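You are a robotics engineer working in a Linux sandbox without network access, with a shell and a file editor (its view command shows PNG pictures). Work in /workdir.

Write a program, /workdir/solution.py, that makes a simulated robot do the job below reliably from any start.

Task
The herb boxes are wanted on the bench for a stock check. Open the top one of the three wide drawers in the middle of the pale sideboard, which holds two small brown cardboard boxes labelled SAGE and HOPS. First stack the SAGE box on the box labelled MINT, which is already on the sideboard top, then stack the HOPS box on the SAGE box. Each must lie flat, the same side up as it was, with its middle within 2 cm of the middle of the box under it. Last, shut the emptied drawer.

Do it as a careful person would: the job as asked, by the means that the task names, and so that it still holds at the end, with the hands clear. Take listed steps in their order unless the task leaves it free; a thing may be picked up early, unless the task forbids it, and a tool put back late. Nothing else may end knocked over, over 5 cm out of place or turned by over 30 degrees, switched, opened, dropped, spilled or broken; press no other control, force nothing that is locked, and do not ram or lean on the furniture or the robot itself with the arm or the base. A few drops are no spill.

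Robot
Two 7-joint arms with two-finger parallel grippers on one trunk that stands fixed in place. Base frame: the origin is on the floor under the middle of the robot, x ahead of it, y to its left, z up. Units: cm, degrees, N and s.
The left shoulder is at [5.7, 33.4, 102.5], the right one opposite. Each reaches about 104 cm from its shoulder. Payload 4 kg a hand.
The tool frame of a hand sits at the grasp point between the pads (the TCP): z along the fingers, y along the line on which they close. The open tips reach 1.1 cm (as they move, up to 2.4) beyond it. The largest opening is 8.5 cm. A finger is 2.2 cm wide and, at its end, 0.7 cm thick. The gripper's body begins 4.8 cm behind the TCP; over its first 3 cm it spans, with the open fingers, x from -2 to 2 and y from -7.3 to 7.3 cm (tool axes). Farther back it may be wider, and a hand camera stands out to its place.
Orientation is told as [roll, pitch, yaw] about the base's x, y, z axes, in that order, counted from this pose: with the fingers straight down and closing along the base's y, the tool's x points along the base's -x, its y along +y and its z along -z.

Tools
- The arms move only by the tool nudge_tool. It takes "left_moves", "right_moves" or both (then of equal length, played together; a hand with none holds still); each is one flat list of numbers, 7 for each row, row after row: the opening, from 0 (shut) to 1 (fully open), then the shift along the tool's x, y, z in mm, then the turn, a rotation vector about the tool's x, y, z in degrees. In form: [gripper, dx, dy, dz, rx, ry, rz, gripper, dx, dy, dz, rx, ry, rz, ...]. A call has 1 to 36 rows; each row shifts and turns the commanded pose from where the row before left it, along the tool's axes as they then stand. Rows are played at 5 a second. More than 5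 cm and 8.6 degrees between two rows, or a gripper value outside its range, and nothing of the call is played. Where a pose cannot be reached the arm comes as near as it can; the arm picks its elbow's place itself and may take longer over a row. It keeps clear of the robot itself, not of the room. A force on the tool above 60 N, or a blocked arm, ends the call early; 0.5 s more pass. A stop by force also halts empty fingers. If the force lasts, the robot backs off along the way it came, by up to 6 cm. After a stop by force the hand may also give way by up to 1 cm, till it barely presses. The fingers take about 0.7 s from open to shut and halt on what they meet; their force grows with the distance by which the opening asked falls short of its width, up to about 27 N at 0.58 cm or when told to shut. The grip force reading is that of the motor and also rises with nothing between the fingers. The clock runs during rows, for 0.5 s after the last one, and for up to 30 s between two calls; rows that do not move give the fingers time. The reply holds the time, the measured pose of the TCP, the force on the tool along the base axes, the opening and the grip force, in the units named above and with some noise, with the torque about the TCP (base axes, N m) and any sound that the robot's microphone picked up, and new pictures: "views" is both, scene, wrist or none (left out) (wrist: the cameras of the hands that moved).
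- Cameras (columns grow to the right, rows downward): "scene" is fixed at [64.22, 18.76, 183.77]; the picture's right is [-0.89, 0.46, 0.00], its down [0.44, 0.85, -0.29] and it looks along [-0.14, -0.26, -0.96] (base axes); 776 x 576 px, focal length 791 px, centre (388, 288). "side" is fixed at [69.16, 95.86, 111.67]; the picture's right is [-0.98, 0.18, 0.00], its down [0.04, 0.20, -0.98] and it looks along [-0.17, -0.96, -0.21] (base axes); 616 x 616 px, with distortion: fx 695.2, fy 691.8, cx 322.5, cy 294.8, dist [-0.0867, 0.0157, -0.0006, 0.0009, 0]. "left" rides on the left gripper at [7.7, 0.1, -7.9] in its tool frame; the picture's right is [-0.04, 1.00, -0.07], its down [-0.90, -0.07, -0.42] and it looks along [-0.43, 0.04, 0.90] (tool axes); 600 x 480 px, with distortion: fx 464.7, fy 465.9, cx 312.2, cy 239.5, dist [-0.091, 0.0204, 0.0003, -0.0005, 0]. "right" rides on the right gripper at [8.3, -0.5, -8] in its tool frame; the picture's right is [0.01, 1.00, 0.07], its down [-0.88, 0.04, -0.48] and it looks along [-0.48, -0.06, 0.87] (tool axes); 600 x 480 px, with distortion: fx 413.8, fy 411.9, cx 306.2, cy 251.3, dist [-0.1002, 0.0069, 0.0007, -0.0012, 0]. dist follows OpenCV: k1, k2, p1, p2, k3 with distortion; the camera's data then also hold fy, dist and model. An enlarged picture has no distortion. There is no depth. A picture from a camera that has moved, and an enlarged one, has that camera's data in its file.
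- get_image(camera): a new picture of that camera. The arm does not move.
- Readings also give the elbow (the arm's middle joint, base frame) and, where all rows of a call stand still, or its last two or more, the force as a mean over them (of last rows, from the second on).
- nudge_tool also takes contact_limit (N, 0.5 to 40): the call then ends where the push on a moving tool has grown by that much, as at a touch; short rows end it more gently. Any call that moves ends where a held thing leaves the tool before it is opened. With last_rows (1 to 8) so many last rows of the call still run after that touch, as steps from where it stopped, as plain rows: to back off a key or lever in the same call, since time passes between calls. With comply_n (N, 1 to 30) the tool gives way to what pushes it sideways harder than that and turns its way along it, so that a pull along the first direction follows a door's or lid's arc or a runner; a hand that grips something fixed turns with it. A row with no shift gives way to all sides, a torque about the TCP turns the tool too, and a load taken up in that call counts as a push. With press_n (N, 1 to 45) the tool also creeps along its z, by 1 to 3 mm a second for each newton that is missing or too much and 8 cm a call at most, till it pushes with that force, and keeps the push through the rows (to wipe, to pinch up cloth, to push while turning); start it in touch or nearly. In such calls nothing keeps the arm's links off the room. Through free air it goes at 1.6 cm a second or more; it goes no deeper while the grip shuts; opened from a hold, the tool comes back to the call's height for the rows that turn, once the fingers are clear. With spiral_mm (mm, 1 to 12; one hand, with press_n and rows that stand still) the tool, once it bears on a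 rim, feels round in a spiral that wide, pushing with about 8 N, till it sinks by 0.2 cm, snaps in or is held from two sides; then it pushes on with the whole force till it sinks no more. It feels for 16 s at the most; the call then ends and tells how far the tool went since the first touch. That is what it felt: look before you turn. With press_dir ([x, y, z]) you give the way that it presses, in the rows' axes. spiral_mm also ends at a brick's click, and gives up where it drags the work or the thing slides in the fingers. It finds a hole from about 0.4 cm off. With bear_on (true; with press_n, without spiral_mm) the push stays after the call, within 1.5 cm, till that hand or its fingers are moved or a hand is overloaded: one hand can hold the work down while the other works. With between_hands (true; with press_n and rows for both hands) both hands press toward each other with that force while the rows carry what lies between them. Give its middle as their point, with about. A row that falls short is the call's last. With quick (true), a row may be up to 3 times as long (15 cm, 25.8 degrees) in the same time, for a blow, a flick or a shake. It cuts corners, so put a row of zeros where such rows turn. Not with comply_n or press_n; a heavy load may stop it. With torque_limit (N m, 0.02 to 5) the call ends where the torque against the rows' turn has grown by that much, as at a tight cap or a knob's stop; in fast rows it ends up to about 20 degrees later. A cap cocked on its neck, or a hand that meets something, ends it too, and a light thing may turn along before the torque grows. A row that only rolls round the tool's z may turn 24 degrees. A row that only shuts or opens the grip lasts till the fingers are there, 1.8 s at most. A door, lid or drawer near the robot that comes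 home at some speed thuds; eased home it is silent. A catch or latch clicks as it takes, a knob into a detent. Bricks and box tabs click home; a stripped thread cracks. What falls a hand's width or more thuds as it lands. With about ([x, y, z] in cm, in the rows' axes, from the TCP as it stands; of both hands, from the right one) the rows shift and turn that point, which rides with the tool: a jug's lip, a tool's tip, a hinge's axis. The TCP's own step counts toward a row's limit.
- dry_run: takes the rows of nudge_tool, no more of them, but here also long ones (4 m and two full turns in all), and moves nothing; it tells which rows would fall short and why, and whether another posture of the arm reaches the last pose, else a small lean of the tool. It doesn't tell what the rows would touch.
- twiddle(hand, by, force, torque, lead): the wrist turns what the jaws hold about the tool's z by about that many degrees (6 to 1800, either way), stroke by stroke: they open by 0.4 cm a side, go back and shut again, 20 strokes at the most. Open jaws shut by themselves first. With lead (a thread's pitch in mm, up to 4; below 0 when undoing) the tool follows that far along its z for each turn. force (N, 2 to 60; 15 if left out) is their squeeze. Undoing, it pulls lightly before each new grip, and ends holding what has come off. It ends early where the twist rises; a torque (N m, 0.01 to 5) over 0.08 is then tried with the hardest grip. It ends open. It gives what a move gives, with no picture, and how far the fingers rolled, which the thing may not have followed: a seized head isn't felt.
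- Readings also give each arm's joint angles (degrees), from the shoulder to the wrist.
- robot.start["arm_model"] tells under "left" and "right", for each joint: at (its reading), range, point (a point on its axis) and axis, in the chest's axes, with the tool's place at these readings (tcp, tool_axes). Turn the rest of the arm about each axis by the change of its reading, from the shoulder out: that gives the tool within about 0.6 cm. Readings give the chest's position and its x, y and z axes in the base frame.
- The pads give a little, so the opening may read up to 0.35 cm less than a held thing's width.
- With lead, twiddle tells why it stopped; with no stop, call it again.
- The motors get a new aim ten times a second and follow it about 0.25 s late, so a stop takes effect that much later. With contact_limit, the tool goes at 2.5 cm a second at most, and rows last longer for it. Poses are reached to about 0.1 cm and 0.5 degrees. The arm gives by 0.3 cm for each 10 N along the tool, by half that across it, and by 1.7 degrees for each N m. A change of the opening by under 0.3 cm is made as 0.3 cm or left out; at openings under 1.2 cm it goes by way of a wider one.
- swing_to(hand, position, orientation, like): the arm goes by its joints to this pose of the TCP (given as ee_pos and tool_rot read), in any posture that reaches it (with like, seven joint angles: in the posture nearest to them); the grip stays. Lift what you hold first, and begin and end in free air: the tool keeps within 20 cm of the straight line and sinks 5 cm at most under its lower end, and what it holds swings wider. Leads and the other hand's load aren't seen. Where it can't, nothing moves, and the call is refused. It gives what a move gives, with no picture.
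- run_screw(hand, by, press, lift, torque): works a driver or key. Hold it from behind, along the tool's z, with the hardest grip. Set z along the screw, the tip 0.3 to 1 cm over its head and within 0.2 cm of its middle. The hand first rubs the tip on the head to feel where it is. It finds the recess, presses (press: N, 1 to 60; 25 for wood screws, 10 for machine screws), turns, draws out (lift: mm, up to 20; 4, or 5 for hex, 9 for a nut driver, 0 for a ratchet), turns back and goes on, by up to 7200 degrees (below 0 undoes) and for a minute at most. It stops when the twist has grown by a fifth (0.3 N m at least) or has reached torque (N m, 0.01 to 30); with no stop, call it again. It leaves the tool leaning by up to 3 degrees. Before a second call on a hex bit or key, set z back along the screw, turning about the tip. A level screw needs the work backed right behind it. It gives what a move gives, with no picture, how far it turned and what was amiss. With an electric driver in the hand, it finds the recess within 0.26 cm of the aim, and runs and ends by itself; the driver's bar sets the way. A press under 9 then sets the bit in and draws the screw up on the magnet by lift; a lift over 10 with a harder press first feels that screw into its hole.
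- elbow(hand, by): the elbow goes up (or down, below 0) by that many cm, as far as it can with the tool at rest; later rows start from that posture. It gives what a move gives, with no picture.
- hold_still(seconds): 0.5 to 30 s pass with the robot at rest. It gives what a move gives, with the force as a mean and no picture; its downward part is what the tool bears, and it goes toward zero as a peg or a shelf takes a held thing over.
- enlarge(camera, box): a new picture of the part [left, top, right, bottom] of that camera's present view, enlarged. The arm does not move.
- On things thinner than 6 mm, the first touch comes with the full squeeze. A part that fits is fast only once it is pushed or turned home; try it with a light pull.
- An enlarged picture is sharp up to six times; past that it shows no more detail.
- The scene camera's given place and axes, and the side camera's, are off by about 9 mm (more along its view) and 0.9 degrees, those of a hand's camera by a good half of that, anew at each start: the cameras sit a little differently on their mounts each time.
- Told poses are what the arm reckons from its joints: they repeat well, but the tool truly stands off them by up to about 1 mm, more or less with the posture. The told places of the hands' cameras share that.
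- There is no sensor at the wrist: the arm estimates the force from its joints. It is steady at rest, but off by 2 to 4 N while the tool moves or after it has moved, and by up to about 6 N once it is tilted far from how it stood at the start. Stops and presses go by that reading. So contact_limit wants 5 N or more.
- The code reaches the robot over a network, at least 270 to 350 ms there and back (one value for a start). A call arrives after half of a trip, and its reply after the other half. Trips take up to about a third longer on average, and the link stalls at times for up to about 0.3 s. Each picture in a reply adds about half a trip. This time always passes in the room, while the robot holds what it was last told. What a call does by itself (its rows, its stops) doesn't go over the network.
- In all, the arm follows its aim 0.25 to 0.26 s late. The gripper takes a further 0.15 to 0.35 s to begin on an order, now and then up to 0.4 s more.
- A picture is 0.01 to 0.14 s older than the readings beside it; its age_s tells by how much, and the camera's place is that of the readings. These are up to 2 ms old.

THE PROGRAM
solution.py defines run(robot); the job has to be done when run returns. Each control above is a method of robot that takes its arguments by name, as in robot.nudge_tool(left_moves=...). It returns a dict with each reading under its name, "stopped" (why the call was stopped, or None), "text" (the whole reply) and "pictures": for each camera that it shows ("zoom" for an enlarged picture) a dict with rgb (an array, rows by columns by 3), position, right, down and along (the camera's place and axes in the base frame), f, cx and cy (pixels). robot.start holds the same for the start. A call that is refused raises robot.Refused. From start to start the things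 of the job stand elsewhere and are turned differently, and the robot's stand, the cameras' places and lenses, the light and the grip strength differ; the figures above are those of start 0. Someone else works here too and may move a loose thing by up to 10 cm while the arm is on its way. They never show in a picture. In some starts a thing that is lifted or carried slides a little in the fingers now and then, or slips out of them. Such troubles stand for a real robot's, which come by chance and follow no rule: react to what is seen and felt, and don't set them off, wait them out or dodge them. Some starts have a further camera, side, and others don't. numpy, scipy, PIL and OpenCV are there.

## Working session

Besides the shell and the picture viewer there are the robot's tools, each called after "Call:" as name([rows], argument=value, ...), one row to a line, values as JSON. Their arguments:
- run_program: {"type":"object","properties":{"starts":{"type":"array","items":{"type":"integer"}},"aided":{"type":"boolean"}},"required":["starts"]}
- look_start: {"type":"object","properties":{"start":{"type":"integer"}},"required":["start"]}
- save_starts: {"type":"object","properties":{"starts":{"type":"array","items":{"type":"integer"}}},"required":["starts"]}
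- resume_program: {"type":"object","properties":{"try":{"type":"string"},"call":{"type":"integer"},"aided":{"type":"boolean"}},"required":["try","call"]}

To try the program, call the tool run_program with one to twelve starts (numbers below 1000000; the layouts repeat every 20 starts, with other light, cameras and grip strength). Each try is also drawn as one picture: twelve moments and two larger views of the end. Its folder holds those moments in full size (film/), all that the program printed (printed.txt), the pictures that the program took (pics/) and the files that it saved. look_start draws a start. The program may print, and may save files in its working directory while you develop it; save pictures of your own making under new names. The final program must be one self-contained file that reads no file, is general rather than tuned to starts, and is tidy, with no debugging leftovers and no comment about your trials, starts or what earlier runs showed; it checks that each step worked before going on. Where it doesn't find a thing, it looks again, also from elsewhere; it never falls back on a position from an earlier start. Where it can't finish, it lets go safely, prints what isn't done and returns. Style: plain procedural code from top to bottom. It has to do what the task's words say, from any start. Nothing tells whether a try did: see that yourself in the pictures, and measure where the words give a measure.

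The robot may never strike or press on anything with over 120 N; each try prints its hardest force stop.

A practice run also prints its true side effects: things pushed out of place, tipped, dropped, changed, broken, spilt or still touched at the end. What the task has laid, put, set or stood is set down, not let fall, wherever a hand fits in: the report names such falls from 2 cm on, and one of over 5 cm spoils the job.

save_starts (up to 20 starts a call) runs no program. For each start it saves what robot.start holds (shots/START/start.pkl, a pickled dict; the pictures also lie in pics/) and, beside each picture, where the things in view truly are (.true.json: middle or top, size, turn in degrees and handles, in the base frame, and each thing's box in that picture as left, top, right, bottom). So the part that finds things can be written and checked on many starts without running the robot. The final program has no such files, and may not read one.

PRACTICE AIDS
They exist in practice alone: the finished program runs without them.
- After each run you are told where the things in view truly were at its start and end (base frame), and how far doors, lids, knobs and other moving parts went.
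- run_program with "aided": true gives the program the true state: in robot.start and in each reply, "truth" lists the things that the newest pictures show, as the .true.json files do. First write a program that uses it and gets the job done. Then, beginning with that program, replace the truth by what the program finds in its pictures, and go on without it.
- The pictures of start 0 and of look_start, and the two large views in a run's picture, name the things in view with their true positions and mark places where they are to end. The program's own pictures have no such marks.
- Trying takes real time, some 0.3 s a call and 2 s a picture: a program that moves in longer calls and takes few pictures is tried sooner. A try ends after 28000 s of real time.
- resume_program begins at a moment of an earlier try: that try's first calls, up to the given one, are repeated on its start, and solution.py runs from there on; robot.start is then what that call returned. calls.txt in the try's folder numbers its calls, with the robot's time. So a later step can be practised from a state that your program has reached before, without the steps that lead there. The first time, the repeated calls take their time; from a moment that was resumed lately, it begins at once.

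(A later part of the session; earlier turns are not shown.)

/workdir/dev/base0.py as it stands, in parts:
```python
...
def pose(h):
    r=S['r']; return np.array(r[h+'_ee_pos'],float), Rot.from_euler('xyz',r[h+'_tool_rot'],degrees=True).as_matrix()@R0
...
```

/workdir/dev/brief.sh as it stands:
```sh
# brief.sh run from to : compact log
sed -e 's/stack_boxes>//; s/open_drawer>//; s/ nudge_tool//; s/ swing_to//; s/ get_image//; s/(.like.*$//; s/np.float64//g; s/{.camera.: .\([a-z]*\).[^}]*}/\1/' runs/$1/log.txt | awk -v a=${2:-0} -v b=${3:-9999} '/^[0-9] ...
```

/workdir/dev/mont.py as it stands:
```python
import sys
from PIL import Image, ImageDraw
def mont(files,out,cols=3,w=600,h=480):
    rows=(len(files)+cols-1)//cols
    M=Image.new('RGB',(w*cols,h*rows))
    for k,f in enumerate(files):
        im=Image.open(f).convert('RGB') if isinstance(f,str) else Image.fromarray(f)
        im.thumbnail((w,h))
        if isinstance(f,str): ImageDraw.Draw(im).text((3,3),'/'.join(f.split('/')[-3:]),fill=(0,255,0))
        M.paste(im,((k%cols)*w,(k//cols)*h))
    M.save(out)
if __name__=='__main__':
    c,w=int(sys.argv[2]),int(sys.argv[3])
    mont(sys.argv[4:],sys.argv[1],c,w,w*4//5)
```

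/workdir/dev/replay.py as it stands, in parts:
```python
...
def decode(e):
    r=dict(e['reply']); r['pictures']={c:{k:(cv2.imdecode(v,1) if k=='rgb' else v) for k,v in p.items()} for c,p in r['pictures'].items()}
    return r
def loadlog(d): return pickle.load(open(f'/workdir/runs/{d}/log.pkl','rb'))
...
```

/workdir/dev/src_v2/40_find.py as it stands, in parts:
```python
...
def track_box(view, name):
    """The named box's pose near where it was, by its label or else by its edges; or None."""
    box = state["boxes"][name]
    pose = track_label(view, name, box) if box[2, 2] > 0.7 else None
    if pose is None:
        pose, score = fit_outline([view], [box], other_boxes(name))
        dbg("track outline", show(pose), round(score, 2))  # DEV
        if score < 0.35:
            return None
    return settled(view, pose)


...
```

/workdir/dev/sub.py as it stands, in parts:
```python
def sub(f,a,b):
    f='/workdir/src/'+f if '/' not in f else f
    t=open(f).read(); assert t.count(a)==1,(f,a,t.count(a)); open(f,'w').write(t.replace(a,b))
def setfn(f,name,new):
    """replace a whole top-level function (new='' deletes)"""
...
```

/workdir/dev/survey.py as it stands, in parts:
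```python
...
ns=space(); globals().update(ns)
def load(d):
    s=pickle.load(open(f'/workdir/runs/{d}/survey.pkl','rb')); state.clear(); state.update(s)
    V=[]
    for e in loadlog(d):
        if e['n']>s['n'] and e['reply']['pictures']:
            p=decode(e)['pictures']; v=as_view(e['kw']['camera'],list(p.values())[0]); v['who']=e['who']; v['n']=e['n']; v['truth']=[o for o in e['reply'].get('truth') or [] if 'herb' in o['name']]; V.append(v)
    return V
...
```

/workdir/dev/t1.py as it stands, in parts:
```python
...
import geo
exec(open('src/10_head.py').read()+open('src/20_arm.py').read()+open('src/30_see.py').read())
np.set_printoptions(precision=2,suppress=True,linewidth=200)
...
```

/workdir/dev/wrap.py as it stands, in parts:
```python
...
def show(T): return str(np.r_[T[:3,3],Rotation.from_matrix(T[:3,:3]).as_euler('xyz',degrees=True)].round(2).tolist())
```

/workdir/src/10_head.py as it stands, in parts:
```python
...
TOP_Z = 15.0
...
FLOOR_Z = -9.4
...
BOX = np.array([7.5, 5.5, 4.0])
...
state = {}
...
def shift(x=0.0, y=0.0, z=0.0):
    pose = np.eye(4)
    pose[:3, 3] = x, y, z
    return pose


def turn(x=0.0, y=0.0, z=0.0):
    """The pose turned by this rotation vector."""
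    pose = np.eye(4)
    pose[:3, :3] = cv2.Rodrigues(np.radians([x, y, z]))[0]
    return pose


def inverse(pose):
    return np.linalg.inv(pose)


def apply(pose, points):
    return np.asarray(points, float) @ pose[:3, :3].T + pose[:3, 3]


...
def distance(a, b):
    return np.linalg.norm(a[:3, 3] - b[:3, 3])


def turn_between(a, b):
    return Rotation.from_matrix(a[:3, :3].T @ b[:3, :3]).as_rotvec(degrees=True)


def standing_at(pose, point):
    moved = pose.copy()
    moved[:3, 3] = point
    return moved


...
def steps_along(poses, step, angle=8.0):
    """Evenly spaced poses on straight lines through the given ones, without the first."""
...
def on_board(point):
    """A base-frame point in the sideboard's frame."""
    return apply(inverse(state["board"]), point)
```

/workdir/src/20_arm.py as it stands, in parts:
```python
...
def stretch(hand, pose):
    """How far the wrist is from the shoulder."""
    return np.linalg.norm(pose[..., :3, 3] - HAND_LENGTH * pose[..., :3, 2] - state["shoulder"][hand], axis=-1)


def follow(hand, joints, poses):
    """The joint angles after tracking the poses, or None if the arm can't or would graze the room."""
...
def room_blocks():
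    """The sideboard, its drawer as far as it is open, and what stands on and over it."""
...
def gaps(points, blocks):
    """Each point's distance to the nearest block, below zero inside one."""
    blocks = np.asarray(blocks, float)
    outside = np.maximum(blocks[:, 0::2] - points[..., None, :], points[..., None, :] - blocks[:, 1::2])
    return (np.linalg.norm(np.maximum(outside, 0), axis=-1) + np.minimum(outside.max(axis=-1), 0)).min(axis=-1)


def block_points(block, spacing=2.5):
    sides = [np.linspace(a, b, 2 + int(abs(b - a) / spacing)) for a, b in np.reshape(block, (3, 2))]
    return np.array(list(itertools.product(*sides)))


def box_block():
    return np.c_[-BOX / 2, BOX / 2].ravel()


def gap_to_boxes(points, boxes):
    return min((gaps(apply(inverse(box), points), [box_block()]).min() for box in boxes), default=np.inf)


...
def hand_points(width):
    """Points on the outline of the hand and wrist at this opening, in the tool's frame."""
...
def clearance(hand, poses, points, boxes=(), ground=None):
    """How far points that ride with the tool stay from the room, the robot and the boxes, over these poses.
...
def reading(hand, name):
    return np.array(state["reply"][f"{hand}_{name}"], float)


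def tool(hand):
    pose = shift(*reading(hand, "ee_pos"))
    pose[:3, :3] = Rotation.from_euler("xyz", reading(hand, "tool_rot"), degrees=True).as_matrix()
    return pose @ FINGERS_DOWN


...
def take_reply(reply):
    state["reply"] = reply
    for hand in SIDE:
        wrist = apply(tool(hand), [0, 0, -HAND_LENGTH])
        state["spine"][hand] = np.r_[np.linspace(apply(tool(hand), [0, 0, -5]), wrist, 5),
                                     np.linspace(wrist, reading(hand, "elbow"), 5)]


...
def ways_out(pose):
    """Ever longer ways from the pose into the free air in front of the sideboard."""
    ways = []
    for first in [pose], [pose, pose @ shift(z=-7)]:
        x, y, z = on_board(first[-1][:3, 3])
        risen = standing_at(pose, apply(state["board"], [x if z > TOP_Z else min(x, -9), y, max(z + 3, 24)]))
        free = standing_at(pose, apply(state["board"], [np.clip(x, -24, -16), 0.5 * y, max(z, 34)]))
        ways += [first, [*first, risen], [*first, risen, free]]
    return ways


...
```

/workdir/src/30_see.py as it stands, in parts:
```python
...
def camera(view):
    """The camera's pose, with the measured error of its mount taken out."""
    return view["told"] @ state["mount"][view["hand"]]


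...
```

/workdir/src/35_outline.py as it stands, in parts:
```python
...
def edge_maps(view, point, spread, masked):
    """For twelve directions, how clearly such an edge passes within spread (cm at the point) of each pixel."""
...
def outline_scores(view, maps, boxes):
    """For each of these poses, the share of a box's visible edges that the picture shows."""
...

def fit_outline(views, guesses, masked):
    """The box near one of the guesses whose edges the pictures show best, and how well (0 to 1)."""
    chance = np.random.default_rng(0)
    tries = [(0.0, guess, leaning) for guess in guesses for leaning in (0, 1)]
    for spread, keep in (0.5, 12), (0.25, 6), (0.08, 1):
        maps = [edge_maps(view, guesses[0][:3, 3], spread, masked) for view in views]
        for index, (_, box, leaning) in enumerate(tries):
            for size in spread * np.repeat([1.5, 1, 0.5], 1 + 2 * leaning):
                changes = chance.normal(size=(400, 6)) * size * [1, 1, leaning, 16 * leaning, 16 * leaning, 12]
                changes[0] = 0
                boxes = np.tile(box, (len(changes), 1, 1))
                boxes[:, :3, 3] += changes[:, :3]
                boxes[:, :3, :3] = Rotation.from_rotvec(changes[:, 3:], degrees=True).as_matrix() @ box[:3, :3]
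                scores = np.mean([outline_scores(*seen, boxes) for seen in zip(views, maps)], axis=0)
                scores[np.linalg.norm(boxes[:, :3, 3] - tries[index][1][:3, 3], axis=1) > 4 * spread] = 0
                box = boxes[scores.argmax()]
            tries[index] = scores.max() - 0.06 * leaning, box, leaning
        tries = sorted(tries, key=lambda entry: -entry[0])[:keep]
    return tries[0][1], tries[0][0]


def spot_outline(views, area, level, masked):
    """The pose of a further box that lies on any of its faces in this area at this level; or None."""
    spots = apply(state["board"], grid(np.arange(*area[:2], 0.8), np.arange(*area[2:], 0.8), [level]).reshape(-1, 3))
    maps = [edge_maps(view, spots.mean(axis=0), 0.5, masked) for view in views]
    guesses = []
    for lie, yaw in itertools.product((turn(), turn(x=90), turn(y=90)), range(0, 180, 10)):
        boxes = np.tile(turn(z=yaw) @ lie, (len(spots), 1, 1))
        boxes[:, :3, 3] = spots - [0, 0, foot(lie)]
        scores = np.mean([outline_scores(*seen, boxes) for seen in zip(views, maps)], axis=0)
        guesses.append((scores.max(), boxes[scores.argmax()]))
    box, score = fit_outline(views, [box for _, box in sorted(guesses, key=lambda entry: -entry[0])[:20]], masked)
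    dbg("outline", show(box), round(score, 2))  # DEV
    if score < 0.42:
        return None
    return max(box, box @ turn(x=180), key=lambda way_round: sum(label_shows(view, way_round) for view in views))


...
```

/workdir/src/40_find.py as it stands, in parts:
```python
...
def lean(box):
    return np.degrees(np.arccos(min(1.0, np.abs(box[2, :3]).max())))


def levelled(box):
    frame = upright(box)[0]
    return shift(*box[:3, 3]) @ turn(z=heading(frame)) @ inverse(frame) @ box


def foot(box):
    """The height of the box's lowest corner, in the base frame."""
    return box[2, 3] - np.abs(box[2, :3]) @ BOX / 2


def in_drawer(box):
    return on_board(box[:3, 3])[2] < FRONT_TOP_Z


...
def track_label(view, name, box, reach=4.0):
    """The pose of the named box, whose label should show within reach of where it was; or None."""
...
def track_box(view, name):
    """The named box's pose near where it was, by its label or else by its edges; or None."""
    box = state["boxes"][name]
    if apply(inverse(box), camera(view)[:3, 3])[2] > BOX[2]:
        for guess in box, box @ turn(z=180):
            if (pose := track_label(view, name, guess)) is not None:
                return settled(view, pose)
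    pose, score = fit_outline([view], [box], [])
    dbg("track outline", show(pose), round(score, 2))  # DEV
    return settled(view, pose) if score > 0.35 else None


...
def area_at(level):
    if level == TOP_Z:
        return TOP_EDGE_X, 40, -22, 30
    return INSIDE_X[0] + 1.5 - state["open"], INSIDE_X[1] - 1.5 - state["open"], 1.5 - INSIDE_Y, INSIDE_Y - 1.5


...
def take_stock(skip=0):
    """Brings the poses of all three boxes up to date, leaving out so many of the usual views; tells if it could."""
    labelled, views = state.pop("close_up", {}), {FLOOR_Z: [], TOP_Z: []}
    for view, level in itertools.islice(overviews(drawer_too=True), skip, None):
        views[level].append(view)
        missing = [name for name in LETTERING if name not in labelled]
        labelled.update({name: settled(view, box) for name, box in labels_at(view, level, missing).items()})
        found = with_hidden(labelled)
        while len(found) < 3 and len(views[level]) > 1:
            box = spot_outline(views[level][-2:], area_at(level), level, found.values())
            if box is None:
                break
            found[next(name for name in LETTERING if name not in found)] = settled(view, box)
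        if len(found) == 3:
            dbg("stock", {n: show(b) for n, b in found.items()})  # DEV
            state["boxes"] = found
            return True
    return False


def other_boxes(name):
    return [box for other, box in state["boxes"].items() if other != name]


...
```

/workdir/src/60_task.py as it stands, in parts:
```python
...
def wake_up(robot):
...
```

Call:
run_program(starts=[41,43,48,49,54,56], aided=true)

```text
start 41: the program ran to its end; ended at 787 s after 225 calls; force stops 0; side effects: none; picture: runs/015_start41/film.png
truly, at the start (base frame, cm): top sideboard drawer middle [66.8, -5.6, 66.9], slid to 5.44 (shut 0.0, open 34.8); dried herb box middle [62.8, 0.5, 62.7], turned -129.0 degrees; dried herb box middle [64.2, -2.0, 87.2], turned -120.0 degrees; dried herb box middle [74.0, -15.5, 62.7], turned 56.0 degrees; left hot plate heat dial middle [63.4, -28.3, 89.5], turned to 210.0 degrees (shut 210.0, open 0.0)
truly, at the end (base frame, cm): top sideboard drawer middle [72.2, -5.4, 66.9], slid to -0.0 (shut 0.0, open 34.8); dried herb box middle [64.2, -2.1, 91.2], turned -135.0 degrees; dried herb box middle [64.2, -2.0, 87.2], turned -120.0 degrees; dried herb box middle [64.2, -1.9, 95.2], turned 45.0 degrees; right hot plate heat dial middle [64.3, -51.3, 89.5], turned to 210.0 degrees (shut 210.0, open 0.0); left hot plate heat dial middle [63.4, -28.3, 89.5], turned to 210.0 degrees (shut 210.0, open 0.0); hot plate middle [77.9, -39.3, 89.4], turned -88.0 degrees
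truly, parts that move: top sideboard drawer slides from 0 (shut) to 348 (open) mm: 54.4 at the start, -0 to 320.2 on the way, -0 at the end; left hot plate heat dial turns from 210 (shut) to 0 (open) degrees: 210 at the start, 210 to 210 on the way, 210 at the end; right hot plate heat dial turns from 210 (shut) to 0 (open) degrees: 210 at the start, 210 to 210 on the way, 210 at the end; corks drawer slides from 0 (shut) to 125 (open) mm: 0 at the start, 0 to 0 on the way, 0 at the end; vials drawer slides from 0 (shut) to 125 (open) mm: 0 at the start, 0 to 0 on the way, 0 at the end; caps drawer slides from 0 (shut) to 125 (open) mm: 0 at the start, 0 to 0 on the way, 0 at the end; droppers drawer slides from 0 (shut) to 125 (open) mm: 0 at the start, 0 to 0 on the way, 0 at the end; mint drawer slides from 0 (shut) to 125 (open) mm: 0 at the start, 0 to 0 on the way, 0 at the end
Done: SAGE is on MINT, HOPS is on SAGE and the drawer is shut.

start 43: the program ran to its end; ended at 535 s after 164 calls; force stops 0; side effects: none; picture: runs/015_start43/film.png
truly, at the start (base frame, cm): top sideboard drawer middle [82.5, -4.7, 68.1], slid to 6.64 (shut 0.0, open 34.8); dried herb box middle [87.3, -6.8, 63.9], turned -3.0 degrees; dried herb box middle [85.4, -8.1, 88.4], turned 1.0 degrees; dried herb box middle [96.0, -14.2, 63.9], turned -121.0 degrees; left hot plate heat dial middle [77.1, -26.7, 90.7], turned to 210.0 degrees (shut 210.0, open 0.0)
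truly, at the end (base frame, cm): top sideboard drawer middle [89.1, -5.4, 68.1], slid to -0.0 (shut 0.0, open 34.8); dried herb box middle [85.5, -8.0, 92.4], turned 1.0 degrees; dried herb box middle [85.4, -8.0, 88.4], turned 1.0 degrees; dried herb box middle [85.5, -8.0, 96.4], turned -104.0 degrees; left hot plate heat dial middle [77.1, -26.7, 90.7], turned to 210.0 degrees (shut 210.0, open 0.0)
truly, parts that move: top sideboard drawer slides from 0 (shut) to 348 (open) mm: 66.4 at the start, -0 to 332.2 on the way, -0 at the end; left hot plate heat dial turns from 210 (shut) to 0 (open) degrees: 210 at the start, 210 to 210 on the way, 210 at the end; corks drawer slides from 0 (shut) to 125 (open) mm: 0 at the start, 0 to 0 on the way, 0 at the end; vials drawer slides from 0 (shut) to 125 (open) mm: 0 at the start, 0 to 0 on the way, 0 at the end; caps drawer slides from 0 (shut) to 125 (open) mm: 0 at the start, 0 to 0 on the way, 0 at the end; right hot plate heat dial turns from 210 (shut) to 0 (open) degrees: 210 at the start, 210 to 210 on the way, 210 at the end; droppers drawer slides from 0 (shut) to 125 (open) mm: 0 at the start, 0 to 0 on the way, 0 at the end; middle sideboard drawer slides from 0 (shut) to 348 (open) mm: 0 at the start, 0 to 0 on the way, 0 at the end
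Done: SAGE is on MINT, HOPS is on SAGE and the drawer is shut.

start 48: the program ran to its end; ended at 725 s after 215 calls; force stops 0; side effects: none; picture: runs/015_start48/film.png
truly, at the start (base frame, cm): top sideboard drawer middle [68.1, -12.7, 67.4], slid to 4.26 (shut 0.0, open 34.8); dried herb box middle [73.2, -8.6, 63.3], turned -173.0 degrees; dried herb box middle [63.3, -15.1, 87.7], turned -177.0 degrees; dried herb box middle [74.0, -18.3, 63.3], turned -22.0 degrees; left hot plate heat dial middle [61.8, -35.0, 90.1], turned to 210.0 degrees (shut 210.0, open 0.0)
truly, at the end (base frame, cm): top sideboard drawer middle [72.4, -12.9, 67.4], slid to -0.0 (shut 0.0, open 34.8); dried herb box middle [63.1, -15.1, 91.7], turned -178.0 degrees; dried herb box middle [63.3, -15.1, 87.7], turned -178.0 degrees; dried herb box middle [62.9, -15.0, 95.7], turned 2.0 degrees; left hot plate heat dial middle [61.8, -35.0, 90.1], turned to 210.0 degrees (shut 210.0, open 0.0); hot plate middle [75.4, -47.1, 90.0], turned -93.0 degrees
truly, parts that move: top sideboard drawer slides from 0 (shut) to 348 (open) mm: 42.6 at the start, -0 to 329.3 on the way, -0 at the end; left hot plate heat dial turns from 210 (shut) to 0 (open) degrees: 210 at the start, 210 to 210 on the way, 210 at the end; corks drawer slides from 0 (shut) to 125 (open) mm: 0 at the start, 0 to 0 on the way, 0 at the end; caps drawer slides from 0 (shut) to 125 (open) mm: 0 at the start, 0 to 0 on the way, 0 at the end; middle sideboard drawer slides from 0 (shut) to 348 (open) mm: 0 at the start, 0 to 0 on the way, 0 at the end; left sideboard door turns from 0 (shut) to 108 (open) degrees: 0 at the start, 0 to 0 on the way, 0 at the end; tins drawer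 slides from 0 (shut) to 125 (open) mm: 0 at the start, 0 to 0 on the way, 0 at the end; right sideboard door turns from 0 (shut) to 108 (open) degrees: 0 at the start, 0 to 0 on the way, 0 at the end
Done: SAGE is on MINT, HOPS is on SAGE and the drawer is shut.

start 49: the program ran to its end; ended at 475 s after 158 calls; force stops 0; side effects: none; picture: runs/015_start49/film.png
truly, at the start (base frame, cm): top sideboard drawer middle [69.0, -2.3, 68.6], slid to 3.44 (shut 0.0, open 34.8); dried herb box middle [68.9, 4.2, 64.5], turned 137.0 degrees; dried herb box middle [69.4, 1.9, 88.9], turned -81.0 degrees; dried herb box middle [73.8, -10.5, 64.5], turned -124.0 degrees; left hot plate heat dial middle [60.6, -24.1, 91.3], turned to 210.0 degrees (shut 210.0, open 0.0); right hot plate heat dial middle [58.2, -47.0, 91.3], turned to 210.0 degrees (shut 210.0, open 0.0); hot plate middle [73.4, -37.0, 91.2], turned -96.0 degrees
truly, at the end (base frame, cm): top sideboard drawer middle [72.4, -2.7, 68.6], slid to -0.0 (shut 0.0, open 34.8); dried herb box middle [69.1, 2.1, 92.9], turned -82.0 degrees; dried herb box middle [69.4, 1.9, 88.9], turned -81.0 degrees; dried herb box middle [69.0, 2.2, 96.9], turned -82.0 degrees; right hot plate heat dial middle [58.2, -47.0, 91.3], turned to 210.0 degrees (shut 210.0, open 0.0); left hot plate heat dial middle [60.6, -24.1, 91.3], turned to 210.0 degrees (shut 210.0, open 0.0); hot plate middle [73.4, -37.0, 91.2], turned -96.0 degrees
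truly, parts that move: top sideboard drawer slides from 0 (shut) to 348 (open) mm: 34.4 at the start, -0 to 326.9 on the way, -0 at the end; left hot plate heat dial turns from 210 (shut) to 0 (open) degrees: 210 at the start, 210 to 210 on the way, 210 at the end; right hot plate heat dial turns from 210 (shut) to 0 (open) degrees: 210 at the start, 210 to 210 on the way, 210 at the end; corks drawer slides from 0 (shut) to 125 (open) mm: 0 at the start, 0 to 0 on the way, 0 at the end; caps drawer slides from 0 (shut) to 125 (open) mm: 0 at the start, 0 to 0 on the way, 0 at the end; vials drawer slides from 0 (shut) to 125 (open) mm: 0 at the start, 0 to 0 on the way, 0 at the end; droppers drawer slides from 0 (shut) to 125 (open) mm: 0 at the start, 0 to 0 on the way, 0 at the end; mint drawer slides from 0 (shut) to 125 (open) mm: 0 at the start, 0 to 0 on the way, 0 at the end
Done: SAGE is on MINT, HOPS is on SAGE and the drawer is shut.

start 54: the program ran to its end; ended at 189 s after 60 calls; force stops 0; side effects: herb sage tipped; picture: runs/015_start54/film.png
truly, at the start (base frame, cm): top sideboard drawer middle [78.4, -5.6, 68.4], slid to 6.35 (shut 0.0, open 34.8); dried herb box middle [75.5, 6.6, 64.3], turned -177.0 degrees; dried herb box middle [71.7, -3.5, 88.7], turned -72.0 degrees; left hot plate heat dial middle [72.7, -27.6, 91.1], turned to 210.0 degrees (shut 210.0, open 0.0)
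truly, at the end (base frame, cm): top sideboard drawer middle [51.2, -2.7, 68.4], slid to 33.64 (shut 0.0, open 34.8); dried herb box middle [56.0, -13.2, 65.0], turned 175.0 degrees; dried herb box middle [71.7, -3.5, 88.7], turned -72.0 degrees; dried herb box middle [67.8, -8.8, 64.3], turned 115.0 degrees; left hot plate heat dial middle [72.7, -27.6, 91.1], turned to 210.0 degrees (shut 210.0, open 0.0); middle sideboard drawer middle [84.7, -6.3, 42.8], slid to 0.0 (shut 0.0, open 34.8)
truly, parts that move: top sideboard drawer slides from 0 (shut) to 348 (open) mm: 63.5 at the start, 63.5 to 336.4 on the way, 336.4 at the end; left hot plate heat dial turns from 210 (shut) to 0 (open) degrees: 210 at the start, 210 to 210 on the way, 210 at the end; corks drawer slides from 0 (shut) to 125 (open) mm: 0 at the start, 0 to 0 on the way, 0 at the end; caps drawer slides from 0 (shut) to 125 (open) mm: 0 at the start, 0 to 0 on the way, 0 at the end; middle sideboard drawer slides from 0 (shut) to 348 (open) mm: 0 at the start, 0 to 0 on the way, 0 at the end; left sideboard door turns from 0 (shut) to 108 (open) degrees: 0 at the start, 0 to 0 on the way, 0 at the end; right sideboard door turns from 0 (shut) to 108 (open) degrees: 0 at the start, 0 to 0 on the way, 0 at the end
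Not done: stacking SAGE and HOPS on MINT, shutting the drawer (a box was not found).

start 56: the program ran to its end; ended at 415 s after 130 calls; force stops 0; side effects: none; picture: runs/015_start56/film.png
truly, at the start (base frame, cm): top sideboard drawer middle [78.6, -4.6, 66.7], slid to 0.0 (shut 0.0, open 34.8); dried herb box middle [66.9, -7.5, 87.0], turned -37.0 degrees; left hot plate heat dial middle [70.7, -27.8, 89.4], turned to 210.0 degrees (shut 210.0, open 0.0)
truly, at the end (base frame, cm): top sideboard drawer middle [78.6, -4.6, 66.7], slid to -0.0 (shut 0.0, open 34.8); dried herb box middle [66.9, -7.5, 91.0], turned -37.0 degrees; dried herb box middle [66.9, -7.5, 87.0], turned -37.0 degrees; dried herb box middle [67.0, -7.5, 95.0], turned -37.0 degrees; left hot plate heat dial middle [70.7, -27.8, 89.4], turned to 210.0 degrees (shut 210.0, open 0.0)
truly, parts that move: top sideboard drawer slides from 0 (shut) to 348 (open) mm: 0 at the start, 0 to 329.7 on the way, -0 at the end; left hot plate heat dial turns from 210 (shut) to 0 (open) degrees: 210 at the start, 210 to 210 on the way, 210 at the end; corks drawer slides from 0 (shut) to 125 (open) mm: 0 at the start, 0 to 0 on the way, 0 at the end; vials drawer slides from 0 (shut) to 125 (open) mm: 0 at the start, 0 to 0 on the way, 0 at the end; caps drawer slides from 0 (shut) to 125 (open) mm: 0 at the start, 0 to 0 on the way, 0 at the end; mint drawer slides from 0 (shut) to 125 (open) mm: 0 at the start, 0 to 0 on the way, 0 at the end; right hot plate heat dial turns from 210 (shut) to 0 (open) degrees: 210 at the start, 210 to 210 on the way, 210 at the end; middle sideboard drawer slides from 0 (shut) to 348 (open) mm: 0 at the start, 0 to 0 on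 the way, 0 at the end
Done: SAGE is on MINT, HOPS is on SAGE and the drawer is shut.
```

```bash
cd /workdir && for s in 41 43 48 49 54 56; do echo == $s; bash dev/brief.sh 015_start$s 0 999 400 | grep -E "# (TUMBLE|RECOVER|outline|plan|slide|track outline)|left the|heard" | sed -E "s/'held'.*'goal'/->/; s/.*(left the tool).*/\1/; s/^([0-9]+ [a-z_>]*).*(heard.*)/\1 \2/" | cut -c1-140; done
```

```text
== 41
 # TUMBLE end -9.4
 # plan SAGE None
 # plan SAGE ((2.48), (5.5), (8.1), '[35.38, -1.22, 63.56, 180.0, -15.0, -128.93]', ->, '[61.72, 12.34, 87.03, 0.0, 0.0, 180.0]')
 # plan SAGE ((4.06), (5.5), (8.1), '[60.34, 12.34, 88.53, 180.0, -60.0, -0.0]', ->, '[33.28, -1.47, 64.38, 164.62, -90.0, 0.0]')
 # RECOVER
 # outline [92.99, -5.15, 88.62, 31.92, 4.01, 88.21] 0.34
 # outline [90.69, 7.09, 89.57, 36.88, -2.82, 99.75] 0.31
 # outline [33.36, -1.53, 64.38, -164.31, 90.0, 0.0] 0.92
 # plan SAGE ((2.92), (5.5), (8.1), '[34.03, -1.72, 66.83, 180.0, 30.0, -15.69]', ->, '[61.72, 12.34, 87.03, 0.0, 0.0, -15.0]')
 # plan SAGE ((4.92), (5.5), (8.1), '[34.35, -1.84, 66.83, 180.0, 30.0, -15.78]', ->, '[61.72, 12.34, 87.03, 0.0, 0.0, 165.0]')
 # outline [95.42, -13.93, 86.05, -26.91, 3.62, 66.23] 0.26
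 # plan SAGE ((2.04), (5.5), (8.1), '[61.91, 12.27, 87.73, 180.0, -15.0, -15.08]', ->, '[64.16, -1.94, 91.03, 0.0, 0.0, -134.84]')
 # outline [90.7, 7.02, 89.56, 35.85, -1.29, 98.0] 0.31
 # plan HOPS None
 # plan HOPS None
 # slide HOPS 2.307828529622433 [47.44, -16.16, 67.26, 180.0, -30.0, -87.58] [41.44, -5.77, 67.26, 180.0, -30.0, -87.58]
 # outline [90.23, 6.86, 89.88, 36.31, -1.2, 98.25] 0.31
 # plan HOPS ((0.99), (5.5), (8.1), '[41.88, -6.6, 63.33, -180.0, 15.0, -120.77]', ->, '[64.04, -1.96, 95.03, 0.0, 0.0, 44.71]')
218 shut_drawer>push_front>glide heard': 'click', 'stopped in row 16 (left hand)': "the force on the tool changed by as much as was asked; t
== 43
 # TUMBLE down -9.4
 # plan SAGE ((16.63), (5.5), (8.1), '[60.63, -3.81, 64.89, 180.0, 15.0, 176.78]', ->, '[83.24, 7.94, 90.34, -177.23, 90.0, 0.0]')
 # plan SAGE None
 # plan SAGE None
 # plan SAGE None
 # RECOVER
 # outline [48.12, 10.81, 62.38, 5.79, -19.98, 82.0] 0.27
 # outline [83.26, 7.9, 90.34, -176.57, 90.0, 0.0] 0.7
 # plan SAGE ((3.68), (5.5), (8.1), '[82.56, 7.94, 92.79, 180.0, -45.0, -3.43]', ->, '[80.13, 4.67, 88.59, 0.0, 0.0, 30.0]')
 # track outline [83.71, 7.97, 90.0, 174.6, 83.04, -8.91] 0.79
 # plan SAGE ((1.81), (5.5), (8.1), '[79.71, 4.64, 89.89, 180.0, -30.0, 30.07]', ->, '[85.29, -8.08, 92.59, 0.0, 0.0, 1.15]')
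 # track outline [79.22, 6.0, 88.59, 0.0, 0.0, -6.52] 0.21
 # plan SAGE ((3.0), (5.5), (8.1), '[88.59, 2.56, 90.79, 180.0, -45.0, 28.78]', ->, '[85.29, -8.08, 92.59, -0.0, 0.0, 1.11]')
 # plan HOPS ((8.4), (7.5), 8.5, '[69.05, -10.96, 65.29, 180.0, -45.0, -30.54]', ->, '[85.25, -7.95, 96.59, 0.0, 0.0, -104.15]')
157 shut_drawer>push_front>glide heard': 'click', 'stopped in row 16 (right hand)': "the force on the tool changed by as much as was asked; 
== 48
 # TUMBLE end -9.4
 # plan SAGE None
 # plan SAGE ((1.46), (5.5), (8.1), '[44.36, -7.37, 64.11, 180.0, 0.0, 6.66]', ->, '[62.89, -0.58, 87.81, 0.0, 0.0, 150.0]')
left the tool
 # plan SAGE None
 # plan SAGE ((1.46), (5.5), (8.1), '[44.36, -7.37, 64.11, 180.0, 0.0, 6.66]', ->, '[62.89, -0.58, 87.81, 0.0, 0.0, 150.0]')
 # plan SAGE ((7.51), (5.5), (8.1), '[61.59, 0.17, 88.81, -180.0, 45.0, 150.0]', ->, '[36.41, -15.93, 65.16, -101.74, -90.0, 0.0]')
 # track outline [63.29, -0.84, 87.61, 0.67, 0.55, 149.39] 0.84
 # RECOVER
 # outline [94.59, 14.07, 87.04, 26.2, 2.82, 134.27] 0.28
 # outline [86.34, -0.7, 88.32, 5.02, 34.4, 7.71] 0.33
 # outline [36.27, -16.32, 65.16, -77.99, 90.0, 0.0] 0.71
 # plan SAGE ((5.89), (5.5), (8.1), '[36.42, -15.63, 67.61, 180.0, 30.0, 77.99]', ->, '[62.89, -0.58, 87.81, 0.0, 0.0, -30.0]')
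 # plan SAGE ((6.9), (5.5), (8.1), '[36.51, -15.63, 67.61, -180.0, -45.0, -102.01]', ->, '[62.89, -0.58, 87.81, 0.0, 0.0, 165.0]')
 # track outline [36.25, -16.9, 64.57, 178.77, -83.21, 79.31] 0.85
left the tool
 # outline [85.44, -0.84, 88.91, 5.87, 33.9, 7.77] 0.33
 # plan SAGE ((5.57), (5.5), (6.8), '[36.3, -15.39, 64.72, -180.0, -30.0, -101.46]', ->, '[63.13, -15.1, 91.81, 0.0, 0.0, -177.73]')
 # outline [85.94, -0.62, 87.91, 144.45, 77.53, 150.79] 0.32
 # plan HOPS ((1.03), (5.5), (8.1), '[44.8, -16.89, 64.72, 180.0, -30.0, -22.31]', ->, '[62.93, -15.04, 95.81, -0.0, 0.0, 1.98]')
209 shut_drawer>push_front>glide heard': 'click', 'stopped in row 15 (left hand)': "the force on the tool changed by as much as was asked; t
== 49
 # TUMBLE end -9.4
 # plan SAGE None
 # plan SAGE ((0.27), (5.5), (8.1), '[39.79, 7.03, 65.27, 180.0, 0.0, -42.8]', ->, '[64.39, 16.07, 88.97, 0.0, 0.0, 165.0]')
 # plan SAGE ((6.27), (5.5), (8.1), '[62.94, 16.46, 89.97, -180.0, 45.0, 165.0]', ->, '[35.84, -3.83, 66.32, -108.11, -90.0, 0.0]')
 # track outline [64.79, 15.95, 88.66, -0.43, -0.46, 163.85] 0.8
left the tool
 # plan SAGE ((8.71), (5.5), (8.1), '[62.94, 16.46, 89.97, -180.0, 45.0, 165.0]', ->, '[49.56, -0.54, 66.32, -51.51, -90.0, 0.0]')
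 # track outline [65.76, 13.95, 89.8, 1.43, -5.91, 166.23] 0.4
 # RECOVER
 # plan SAGE ((1.25), (5.5), (8.1), '[65.83, 13.92, 89.67, 180.0, -15.0, -13.77]', ->, '[69.28, 1.78, 92.97, 0.0, 0.0, 98.29]')
 # track outline [65.02, 16.9, 88.97, 0.0, 0.0, 173.32] 0.3
 # plan SAGE ((4.5), (5.5), (6.8), '[34.01, -9.41, 65.88, 180.0, 30.0, 73.3]', ->, '[69.27, 1.78, 92.97, 0.0, 0.0, -81.77]')
 # plan HOPS ((3.59), (5.5), (8.1), '[44.23, -8.05, 66.4, -180.0, -30.0, -124.71]', ->, '[69.12, 1.97, 96.97, 0.0, 0.0, -81.43]')
151 shut_drawer>push_front>glide heard': 'click', 'stopped in row 16 (left hand)': "the force on the tool changed by as much as was asked; t
== 54
 # TUMBLE side -9.4
 # plan SAGE ((11.02), (7.5), 8.5, '[48.35, 8.97, 65.32, 180.0, -45.0, 92.93]', ->, '[55.99, -13.33, 64.97, 90.0, 0.0, 174.58]')
 # RECOVER
== 56
 # TUMBLE end -9.4
 # plan SAGE None
 # plan SAGE None
 # plan SAGE None
 # plan SAGE None
 # plan SAGE None
 # plan SAGE None
 # RECOVER
 # plan SAGE ((7.4), (7.5), 8.5, '[55.72, 2.74, 63.37, 180.0, 0.0, -79.8]', ->, '[66.74, -7.41, 91.07, 0.0, 0.0, -36.86]')
 # plan HOPS ((1.46), (5.5), (8.1), '[40.14, -12.87, 63.37, 180.0, 15.0, -7.04]', ->, '[66.69, -7.27, 95.07, 0.0, 0.0, -36.7]')
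left the tool
 # plan HOPS ((1.44), (5.5), (8.1), '[41.41, -13.07, 63.37, 180.0, 15.0, -3.95]', ->, '[66.71, -7.3, 95.07, 0.0, 0.0, -36.67]')
124 shut_drawer>push_front>glide heard': 'click', 'stopped in row 15 (right hand)': "the force on the tool changed by as much as was asked; 
```

```bash
cd /workdir && bash dev/brief.sh 015_start43 85 112 170 | grep -E "look|swing|set_down" | cut -c1-170; cat > /tmp/k.py <<'E'
import sys; sys.path.insert(0,'/workdir/dev')
from survey import *
d='015_start54'; L=loadlog(d)
class R: start=decode(L[0])
wake_up(R); state.update(pickle.load(open(f'/workdir/runs/{d}/survey.pkl','rb'))); take_reply(L[-1]['reply']); hand=state['hand']
print(show(inverse(state['board'])@tool(hand)),reading(hand,'joint angles'))
for w in ways_out(tool(hand)):
    s=steps_along(w,3); print(len(w),on_board(w[-1][:3,3]),follow(hand,reading(hand,'joint angles'),s),clearance(hand,s,hand_points(8.5),state['boxes'].values()))
E
python3 /tmp/k.py;  bash dev/brief.sh 015_start54 47 56 170
```

```text
91 stack_boxes>move_box>set_down>feel_way>glide right {'contact_limit': 7} t 317.5 [78.05, 3.46, 88.91] [0.3, -45.6, 29.9] F [0.6, -0.3, 0.8] w 5.4 8.8 q [ 26 52 2 74 -28
92 stack_boxes>move_box>set_down>grip right t 319.1 [77.96, 3.45, 88.92] [-0.1, -45.0, 30.2] F [1.6, -0.2, -0.4] w 7.32 0.0 q [ 27 52 4 73 -28 12 -151] 
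93 stack_boxes>move_box>set_down>glide right t 321.1 [73.61, 0.9, 93.82] [-0.1, -45.0, 30.2] F [2.6, -0.1, -0.1] w 7.32 0.0 q [ 27 42 3 83 -28 11 -150] 
94 stack_boxes>take_stock>overviews>travel>swing right t 336.3 [53.7, -1.09, 95.59] [-0.9, 5.9, -17.0] F [-0.9, 0.4, -0.3] w 7.32 0.1 q [ 30 44 -3 58 -2 83 131] 
96 stack_boxes>take_stock>overviews>look right [33.22, ([80.2, 4.8, 88.4], 30.0, 0), ([85.4, -8.1, 88.4], 1.0, 0), ([69.6, -11.3, 63.9], -121.0, 0)]
97 stack_boxes>take_stock>overviews>look_closely enlarge left [33.22, ([80.2, 4.8, 88.4], 30.0, 0), ([85.4, -8.1, 88.4], 1.0, 0), ([69.6, -11.3, 63.9], -121.0, 0)]
98 stack_boxes>move_box>travel>swing right t 350.6 [77.14, 3.14, 97.12] [0.0, 29.9, -150.0] F [-0.2, -0.9, -0.2] w 8.52 0.1 q [26 52 1 46 -4 52 6] 
101 stack_boxes>move_box>take_hold>look right [33.22, ([88.9, 2.7, 88.4], 29.0, 0), ([85.4, -8.1, 88.4], 1.0, 0), ([69.6, -11.3, 63.9], -121.0, 0)]
103 stack_boxes>take_stock>overviews>travel>swing right t 365.6 [53.69, -1.1, 95.64] [-1.2, 5.7, -17.3] F [-0.8, -0.9, -0.5] w 8.12 0.1 q [ 30 44 -3 58 -2 83 130] 
105 stack_boxes>take_stock>overviews>look right [33.22, ([89.1, 2.6, 88.4], 29.0, 0), ([85.4, -8.1, 88.4], 1.0, 0), ([69.6, -11.3, 63.9], -121.0, 0)]
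106 stack_boxes>take_stock>overviews>look_closely enlarge left [33.22, ([89.1, 2.6, 88.4], 29.0, 0), ([85.4, -8.1, 88.4], 1.0, 0), ([69.6, -11.3, 63.9], -121.0, 0)]
107 stack_boxes>move_box>travel>swing right t 379.2 [84.79, 0.55, 97.77] [-0.1, 45.0, -151.4] F [0.0, -2.0, -0.3] w 8.52 0.1 q [ 21 53 0 52 -11 31 15] 
110 stack_boxes>move_box>take_hold>look right [33.22, ([89.1, 2.6, 88.4], 29.0, 0), ([85.4, -8.1, 88.4], 1.0, 0), ([69.6, -11.3, 63.9], -121.0, 0)]
47 move_box>take_hold>grip_gently>grip right t 129.2 [48.31, 9.24, 65.26] [-0.1, 45.3, -87.2] F [0.0, -1.8, 0.9] w 7.71 0.1 q [ 15 71 -16 94 -88 28 158] 
48 move_box>take_hold>grip_gently>grip right t 130.9 [48.31, 9.22, 65.33] [-0.1, 45.3, -87.2] F [0.3, -1.8, 1.1] w 7.32 9.2 q [ 15 71 -16 94 -87 28 158] 
49 move_box>glide right t 133.1 [48.51, 4.8, 69.61] [0.0, 45.2, -87.2] F [1.7, -1.5, -1.0] w 7.32 8.9 q [ 11 64 -13 100 -84 33 156] 
50 move_box>glide right t 136.2 [48.62, 4.67, 96.71] [0.0, 45.2, -87.2] F [1.4, -1.4, 0.1] w 7.32 9.3 q [ 18 32 -3 97 -57 52 110] 
51 move_box>carry_over>glide right t 141.6 [56.08, -12.26, 70.46] [-0.2, -45.0, -95.3] F [-0.9, 1.4, 2.1] w 7.28 9.1 q [48 81 27 46 6 87 47] 
52 move_box>glide right t 143.1 [55.99, -12.29, 67.84] [-0.3, -44.9, -95.2] F [0.5, 0.8, 0.0] w 7.28 8.9 q [48 84 28 44 4 86 47] 
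53 move_box>set_down>feel_way>glide right {'contact_limit': 7} t 146.6 [56.04, -12.22, 65.87] [0.0, -45.0, -95.5] F [-1.7, -0.4, 1.2] w 7.28 9.0 q [48 86 28 42 4 86 46] (
54 move_box>set_down>feel_way>glide right {'contact_limit': 7} t 148.2 [56.11, -12.18, 65.84] [0.0, -45.1, -95.5] F [-1.8, -0.6, 2.2] w 7.28 9.3 q [48 86 28 42 4 86 46] (
55 move_box>set_down>grip right t 149.9 [56.09, -12.27, 65.83] [0.1, -45.0, -95.6] F [-1.3, -0.3, 1.4] w 8.51 0.0 q [48 86 28 42 4 86 46] 
56 move_box>set_down>glide right t 151.9 [56.47, -7.3, 70.82] [0.1, -45.0, -95.6] F [-0.6, 0.9, 1.6] w 8.51 0.1 q [48 87 27 28 4 99 46] 
 # SURVEY [55.99, -13.33, 64.97, 90.0, 0.0, 174.58]Traceback (most recent call last):
  File "/tmp/k.py", line 5, in <module>
    wake_up(R); state.update(pickle.load(open(f'/workdir/runs/{d}/survey.pkl','rb'))); take_reply(L[-1]['reply']); hand=state['hand']
                                                                                       ~~~~~~~~~~^^^^^^^^^^^^^^^^
  File "sol", line 329, in take_reply
  File "sol", line 316, in tool
  File "sol", line 312, in reading
KeyError: 'left_ee_pos'
```

```bash
cd /workdir && sed -i "s/take_reply(L\[-1\]\['reply'\])/take_reply([e for e in L if 'left_ee_pos' in e['reply']][-1]['reply'])/" /tmp/k.py; cat >> /tmp/k.py <<'E'
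j=reading(hand,'joint angles')
for p in steps_along(ways_out(tool(hand))[1],3):
    j2=follow(hand,j,[p]); print(on_board(p[:3,3]),round(stretch(hand,p),1),j2)
    if j2 is None: break
    j=j2
E
python3 /tmp/k.py
```

```text
[-10.5, -3.93, -0.8, 179.9, 45.0, 91.06] [47.5 86.9 27.4 27.8  3.9 99.4 46.5]
1 [-10.5   -3.93  -0.8 ] [47.6  86.78 27.39 28.02  3.89 99.23 46.43] 1.352923966039258
2 [-10.5   -3.93  24.  ] None 2.201325645973874
3 [-16.    -1.97  34.  ] None 2.201325645973874
2 [-10.6    1.02   4.15] None -0.755408007197051
3 [-10.6    1.02  24.  ] None -0.755408007197051
4 [-16.     0.51  34.  ] None -0.755408007197051
[-10.5   -3.93   1.95] 71.2 [48.08 83.69 27.6  30.44  4.36 99.7  47.45]
[-10.5   -3.93   4.71] 71.0 [ 48.37  80.97  27.88  31.78   4.88 100.82  48.53]
[-10.5   -3.93   7.47] 70.9 [ 48.56  78.5   28.17  32.47   5.42 102.31  49.67]
[-10.5   -3.93  10.22] 70.9 [ 48.64  76.26  28.49  32.53   5.98 104.15  50.89]
[-10.5   -3.93  12.98] 71.0 [ 48.61  74.26  28.82  31.97   6.56 106.33  52.19]
[-10.5   -3.93  15.73] 71.2 [ 48.47  72.51  29.17  30.76   7.16 108.85  53.59]
[-10.5   -3.93  18.49] 71.5 [ 48.18  71.05  29.53  28.84   7.77 111.75  55.12]
[-10.5   -3.93  21.24] 71.9 None
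```

```bash
cd /workdir && cat > /tmp/e.py <<'E'
import sys; sys.path.insert(0,'/workdir/dev')
from sub import *
sub('20_arm.py','''        ways += [first, [*first, risen], [*first, risen, free]]
    return ways
''','''        plumb = standing_at(turn(*np.cross(pose[:3, 2], [0, 0, -45])) @ pose, risen[:3, 3])
        ways += [first, [*first, risen], [*first, risen, free], [*first, shift(z=4) @ first[-1], plumb, shift(z=8) @ plumb]]
    return ways
''')
sub('40_find.py','''        for guess in box, box @ turn(z=180):
            if (pose := track_label(view, name, guess)) is not None:
                return settled(view, pose)
''','''        for way_round in turn(), turn(z=180):
            if (pose := track_label(view, name, box @ way_round)) is not None:
                return settled(view, pose @ way_round)
''')
sub('40_find.py','if score > 0.35 else None','if score > 0.55 else None')
sub('35_outline.py','''            tries[index] = scores.max() - 0.06 * leaning, box, leaning
''','''            tries[index] = (scores.max() - 0.06 * leaning) * (not leaning or can_rest(box, 1 + spread)), box, leaning
''')
sub('35_outline.py','''def fit_outline(views, guesses, masked):
    """The box near one of the guesses whose edges the pictures show best, and how well (0 to 1)."""
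''','''def can_rest(box, others, slack):
    """Whether the box comes this near to lying on a level, or to leaning from it on the room or the other boxes."""
    points = apply(box, block_points(box_block(), 1.5))
    raised = points[points[:, 2] > foot(box) + 2]
    propped = min(gaps(on_board(raised), room_blocks()).min(), gap_to_boxes(points, others)) < slack
    return abs(rise_to_level(box)) < slack and (propped or lean(box) < 10 * slack)


def fit_outline(views, guesses, others, masked=()):
    """The box near one of the guesses whose edges the pictures show best, and how well (0 to 1)."""
''')
sub('35_outline.py','can_rest(box, 1 + spread)','can_rest(box, others, 1 + spread)')
sub('35_outline.py','''    box, score = fit_outline(views, [box for _, box in sorted(guesses, key=lambda entry: -entry[0])[:20]], masked)
''','''    guesses = [box for _, box in sorted(guesses, key=lambda entry: -entry[0])[:20]]
    box, score = fit_outline(views, guesses, others, masked=others)
''')
sub('35_outline.py','def spot_outline(views, area, level, masked):','def spot_outline(views, area, level, others):')
sub('35_outline.py','edge_maps(view, spots.mean(axis=0), 0.5, masked)','edge_maps(view, spots.mean(axis=0), 0.5, others)')
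sub('40_find.py','fit_outline([view], [box], [])','fit_outline([view], [box], other_boxes(name))')
setfn('40_find.py','settled','''
def rise_to_level(box):
    """How far over the box's foot the nearest level is: the drawer's floor, the top, or a box's top on either."""
    levels = state["board"][2, 3] + np.add.outer([FLOOR_Z, TOP_Z], BOX[2] * np.arange(3)).ravel()
    return min(levels - foot(box), key=abs)


def settled(view, box):
    """The seen box laid flat and moved along the line of sight onto the level that it rests on, if it is near one."""
    if lean(box) > 9:
        return box
    box = levelled(box)
    rise, sight = rise_to_level(box), apply(box, [0, 0, BOX[2] / 2]) - camera(view)[:3, 3]
    along = sight * rise * sight[2] / (sight[2] ** 2 + 20**2)  # from afar, the range is what is least sure
    return shift(*along[:2], rise) @ box if abs(rise) < 1 + abs(sight[2]) / 70 else box
''')
E
python3 /tmp/e.py; python3 /tmp/k.py | head -9; (python3 dev/evalsurvey.py 015_start41 013_start40 > /tmp/o1) & python3 dev/evalsurvey.py 015_start43 015_start48; wait; cat /tmp/o1
```

```text
[-10.5, -3.93, -0.8, 179.9, 45.0, 91.06] [47.5 86.9 27.4 27.8  3.9 99.4 46.5]
1 [-10.5   -3.93  -0.8 ] [47.6  86.78 27.39 28.02  3.89 99.23 46.43] 1.352923966039258
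2 [-10.5   -3.93  24.  ] None 2.201325645973874
3 [-16.    -1.97  34.  ] None 2.201325645973874
4 [-10.5   -3.93  32.  ] [40.43 44.27 21.85 45.1  -3.59 99.29 60.5 ] 1.671055512446703
2 [-10.6    1.02   4.15] None -0.755408007197051
3 [-10.6    1.02  24.  ] None -0.755408007197051
4 [-16.     0.51  34.  ] None -0.755408007197051
5 [-10.6    1.02  32.  ] None -0.755408007197051
015_start43 8 15.0 [-1.  0.  0.] [10.18 12.63 18.75] [([83.4, 8.0, 90.1], 90)] [83.24  7.94 90.34]
  labels [None, None, None, None, None]
  pair 1 3 (0.1, 0) 0.7 true 0.69 13.6
  pair 3 4 (0.9, 2) 0.77 true 0.77 13.6
  pair 4 6 (0.3, 1) 0.69 true 0.68 13.6
  pair 6 7 None 0.41 true 0.41 13.9
  false [0.26, 0.39]
015_start48 7 -9.4 [1. 0. 0.] [-18.3   -4.47  -5.65] [([36.4, -16.3, 65.0], 90)] [ 36.41 -15.93  65.16]
  labels [None, None, None]
  pair 0 2 None 0.41 true 0.45 13.5
  pair 2 5 None 0.34 true 0.0 13.0
  false [0.31, 0.15, 0.21]
015_start41 7 -9.4 [1. 0. 0.] [-21.5    5.41  -5.65] [([33.5, -1.6, 64.5], 90)] [33.28 -1.47 64.38]
  labels [None, None, None]
  pair 0 2 (0.1, 179) 0.47 true 0.47 13.3
  pair 2 5 None 0.32 true 0.0 12.6
  false [0.24, 0.25, 0.17]
013_start40 8 15.0 [-1.  0.  0.] [ 5.1  -3.04 18.75] [([72.9, -8.8, 89.4], 90)] [72.97 -8.72 88.9 ]
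  labels [(0.4, 0), None, None, None, None]
  pair 1 3 (0.2, 0) 0.69 true 0.69 14.3
  pair 3 4 (0.3, 0) 0.57 true 0.59 14.2
  pair 4 6 (0.4, 1) 0.49 true 0.5 13.9
  pair 6 7 (0.3, 1) 0.43 true 0.48 13.6
  false [0.27, 0.31]
```

```bash
cd /workdir && cat > /tmp/e.py <<'E'
import sys; sys.path.insert(0,'/workdir/dev')
from sub import *
f='/workdir/src/35_outline.py'; t=open(f).read()
assert t.count('np.mean([outline_scores(*seen, boxes) for seen in zip(views, maps)], axis=0)')==2
t=t.replace('np.mean([outline_scores(*seen, boxes) for seen in zip(views, maps)], axis=0)','joint_scores(views, maps, boxes)')
t=t.replace('def can_rest(','''def joint_scores(views, maps, boxes):
    """The outline scores in those two pictures that show each pose best."""
    return np.sort([outline_scores(*seen, boxes) for seen in zip(views, maps)], axis=0)[-2:].mean(axis=0)


def can_rest(''').replace('if score < 0.42:','if score < 0.5:')
open(f,'w').write(t)
sub('40_find.py','views[level][-2:]','views[level]')
E
python3 /tmp/e.py; cat > dev/evalsurvey.py <<'E'
import sys; sys.path.insert(0,'/workdir/dev')
from survey import *
import time
ns['dbg']=lambda *a: state.__setitem__('msg',a)
def err(a,b):
    if a is None: return None
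    ang=min(np.linalg.norm(turn_between(a@s,b)) for s in (turn(),turn(z=180)))
    return round(float(distance(a,b)),1),round(float(ang))
for d in sys.argv[1:]:
    V=load(d); T=state['boxes']['SAGE']; S=[v for v in V if 'take_stock' not in v['who'] and 'overviews' in v['who']]
    level=FLOOR_Z if in_drawer(T) else TOP_Z
    low=[0,2,5] if len(S)==8 else [0,4]
    G={FLOOR_Z:[S[i] for i in low],TOP_Z:[v for i,v in enumerate(S) if i not in low]}
    out=[]
    for lv in level,FLOOR_Z+TOP_Z-level:
        lv=min(G,key=lambda k:abs(k-lv))
        t=time.time(); p=spot_outline(G[lv],area_at(lv),lv,other_boxes('SAGE')); out.append((len(G[lv]),err(p,T),float(state['msg'][2]),round(time.time()-t)))
    print(d,level,T[2,:3],out)
E
(python3 dev/evalsurvey.py 015_start41 013_start40 > /tmp/o1) & python3 dev/evalsurvey.py 015_start43 015_start48; wait; cat /tmp/o1
```

```text
015_start43 15.0 [-1.  0.  0.] [(5, (0.7, 2), 0.77, 21), (3, None, 0.38, 12)]
015_start48 -9.4 [1. 0. 0.] [(2, (0.4, 1), 0.7, 7), (5, None, 0.29, 20)]
015_start41 -9.4 [1. 0. 0.] [(2, (0.1, 0), 0.92, 8), (5, None, 0.41, 21)]
013_start40 15.0 [-1.  0.  0.] [(5, (0.2, 0), 0.69, 20), (3, None, 0.3, 12)]
```

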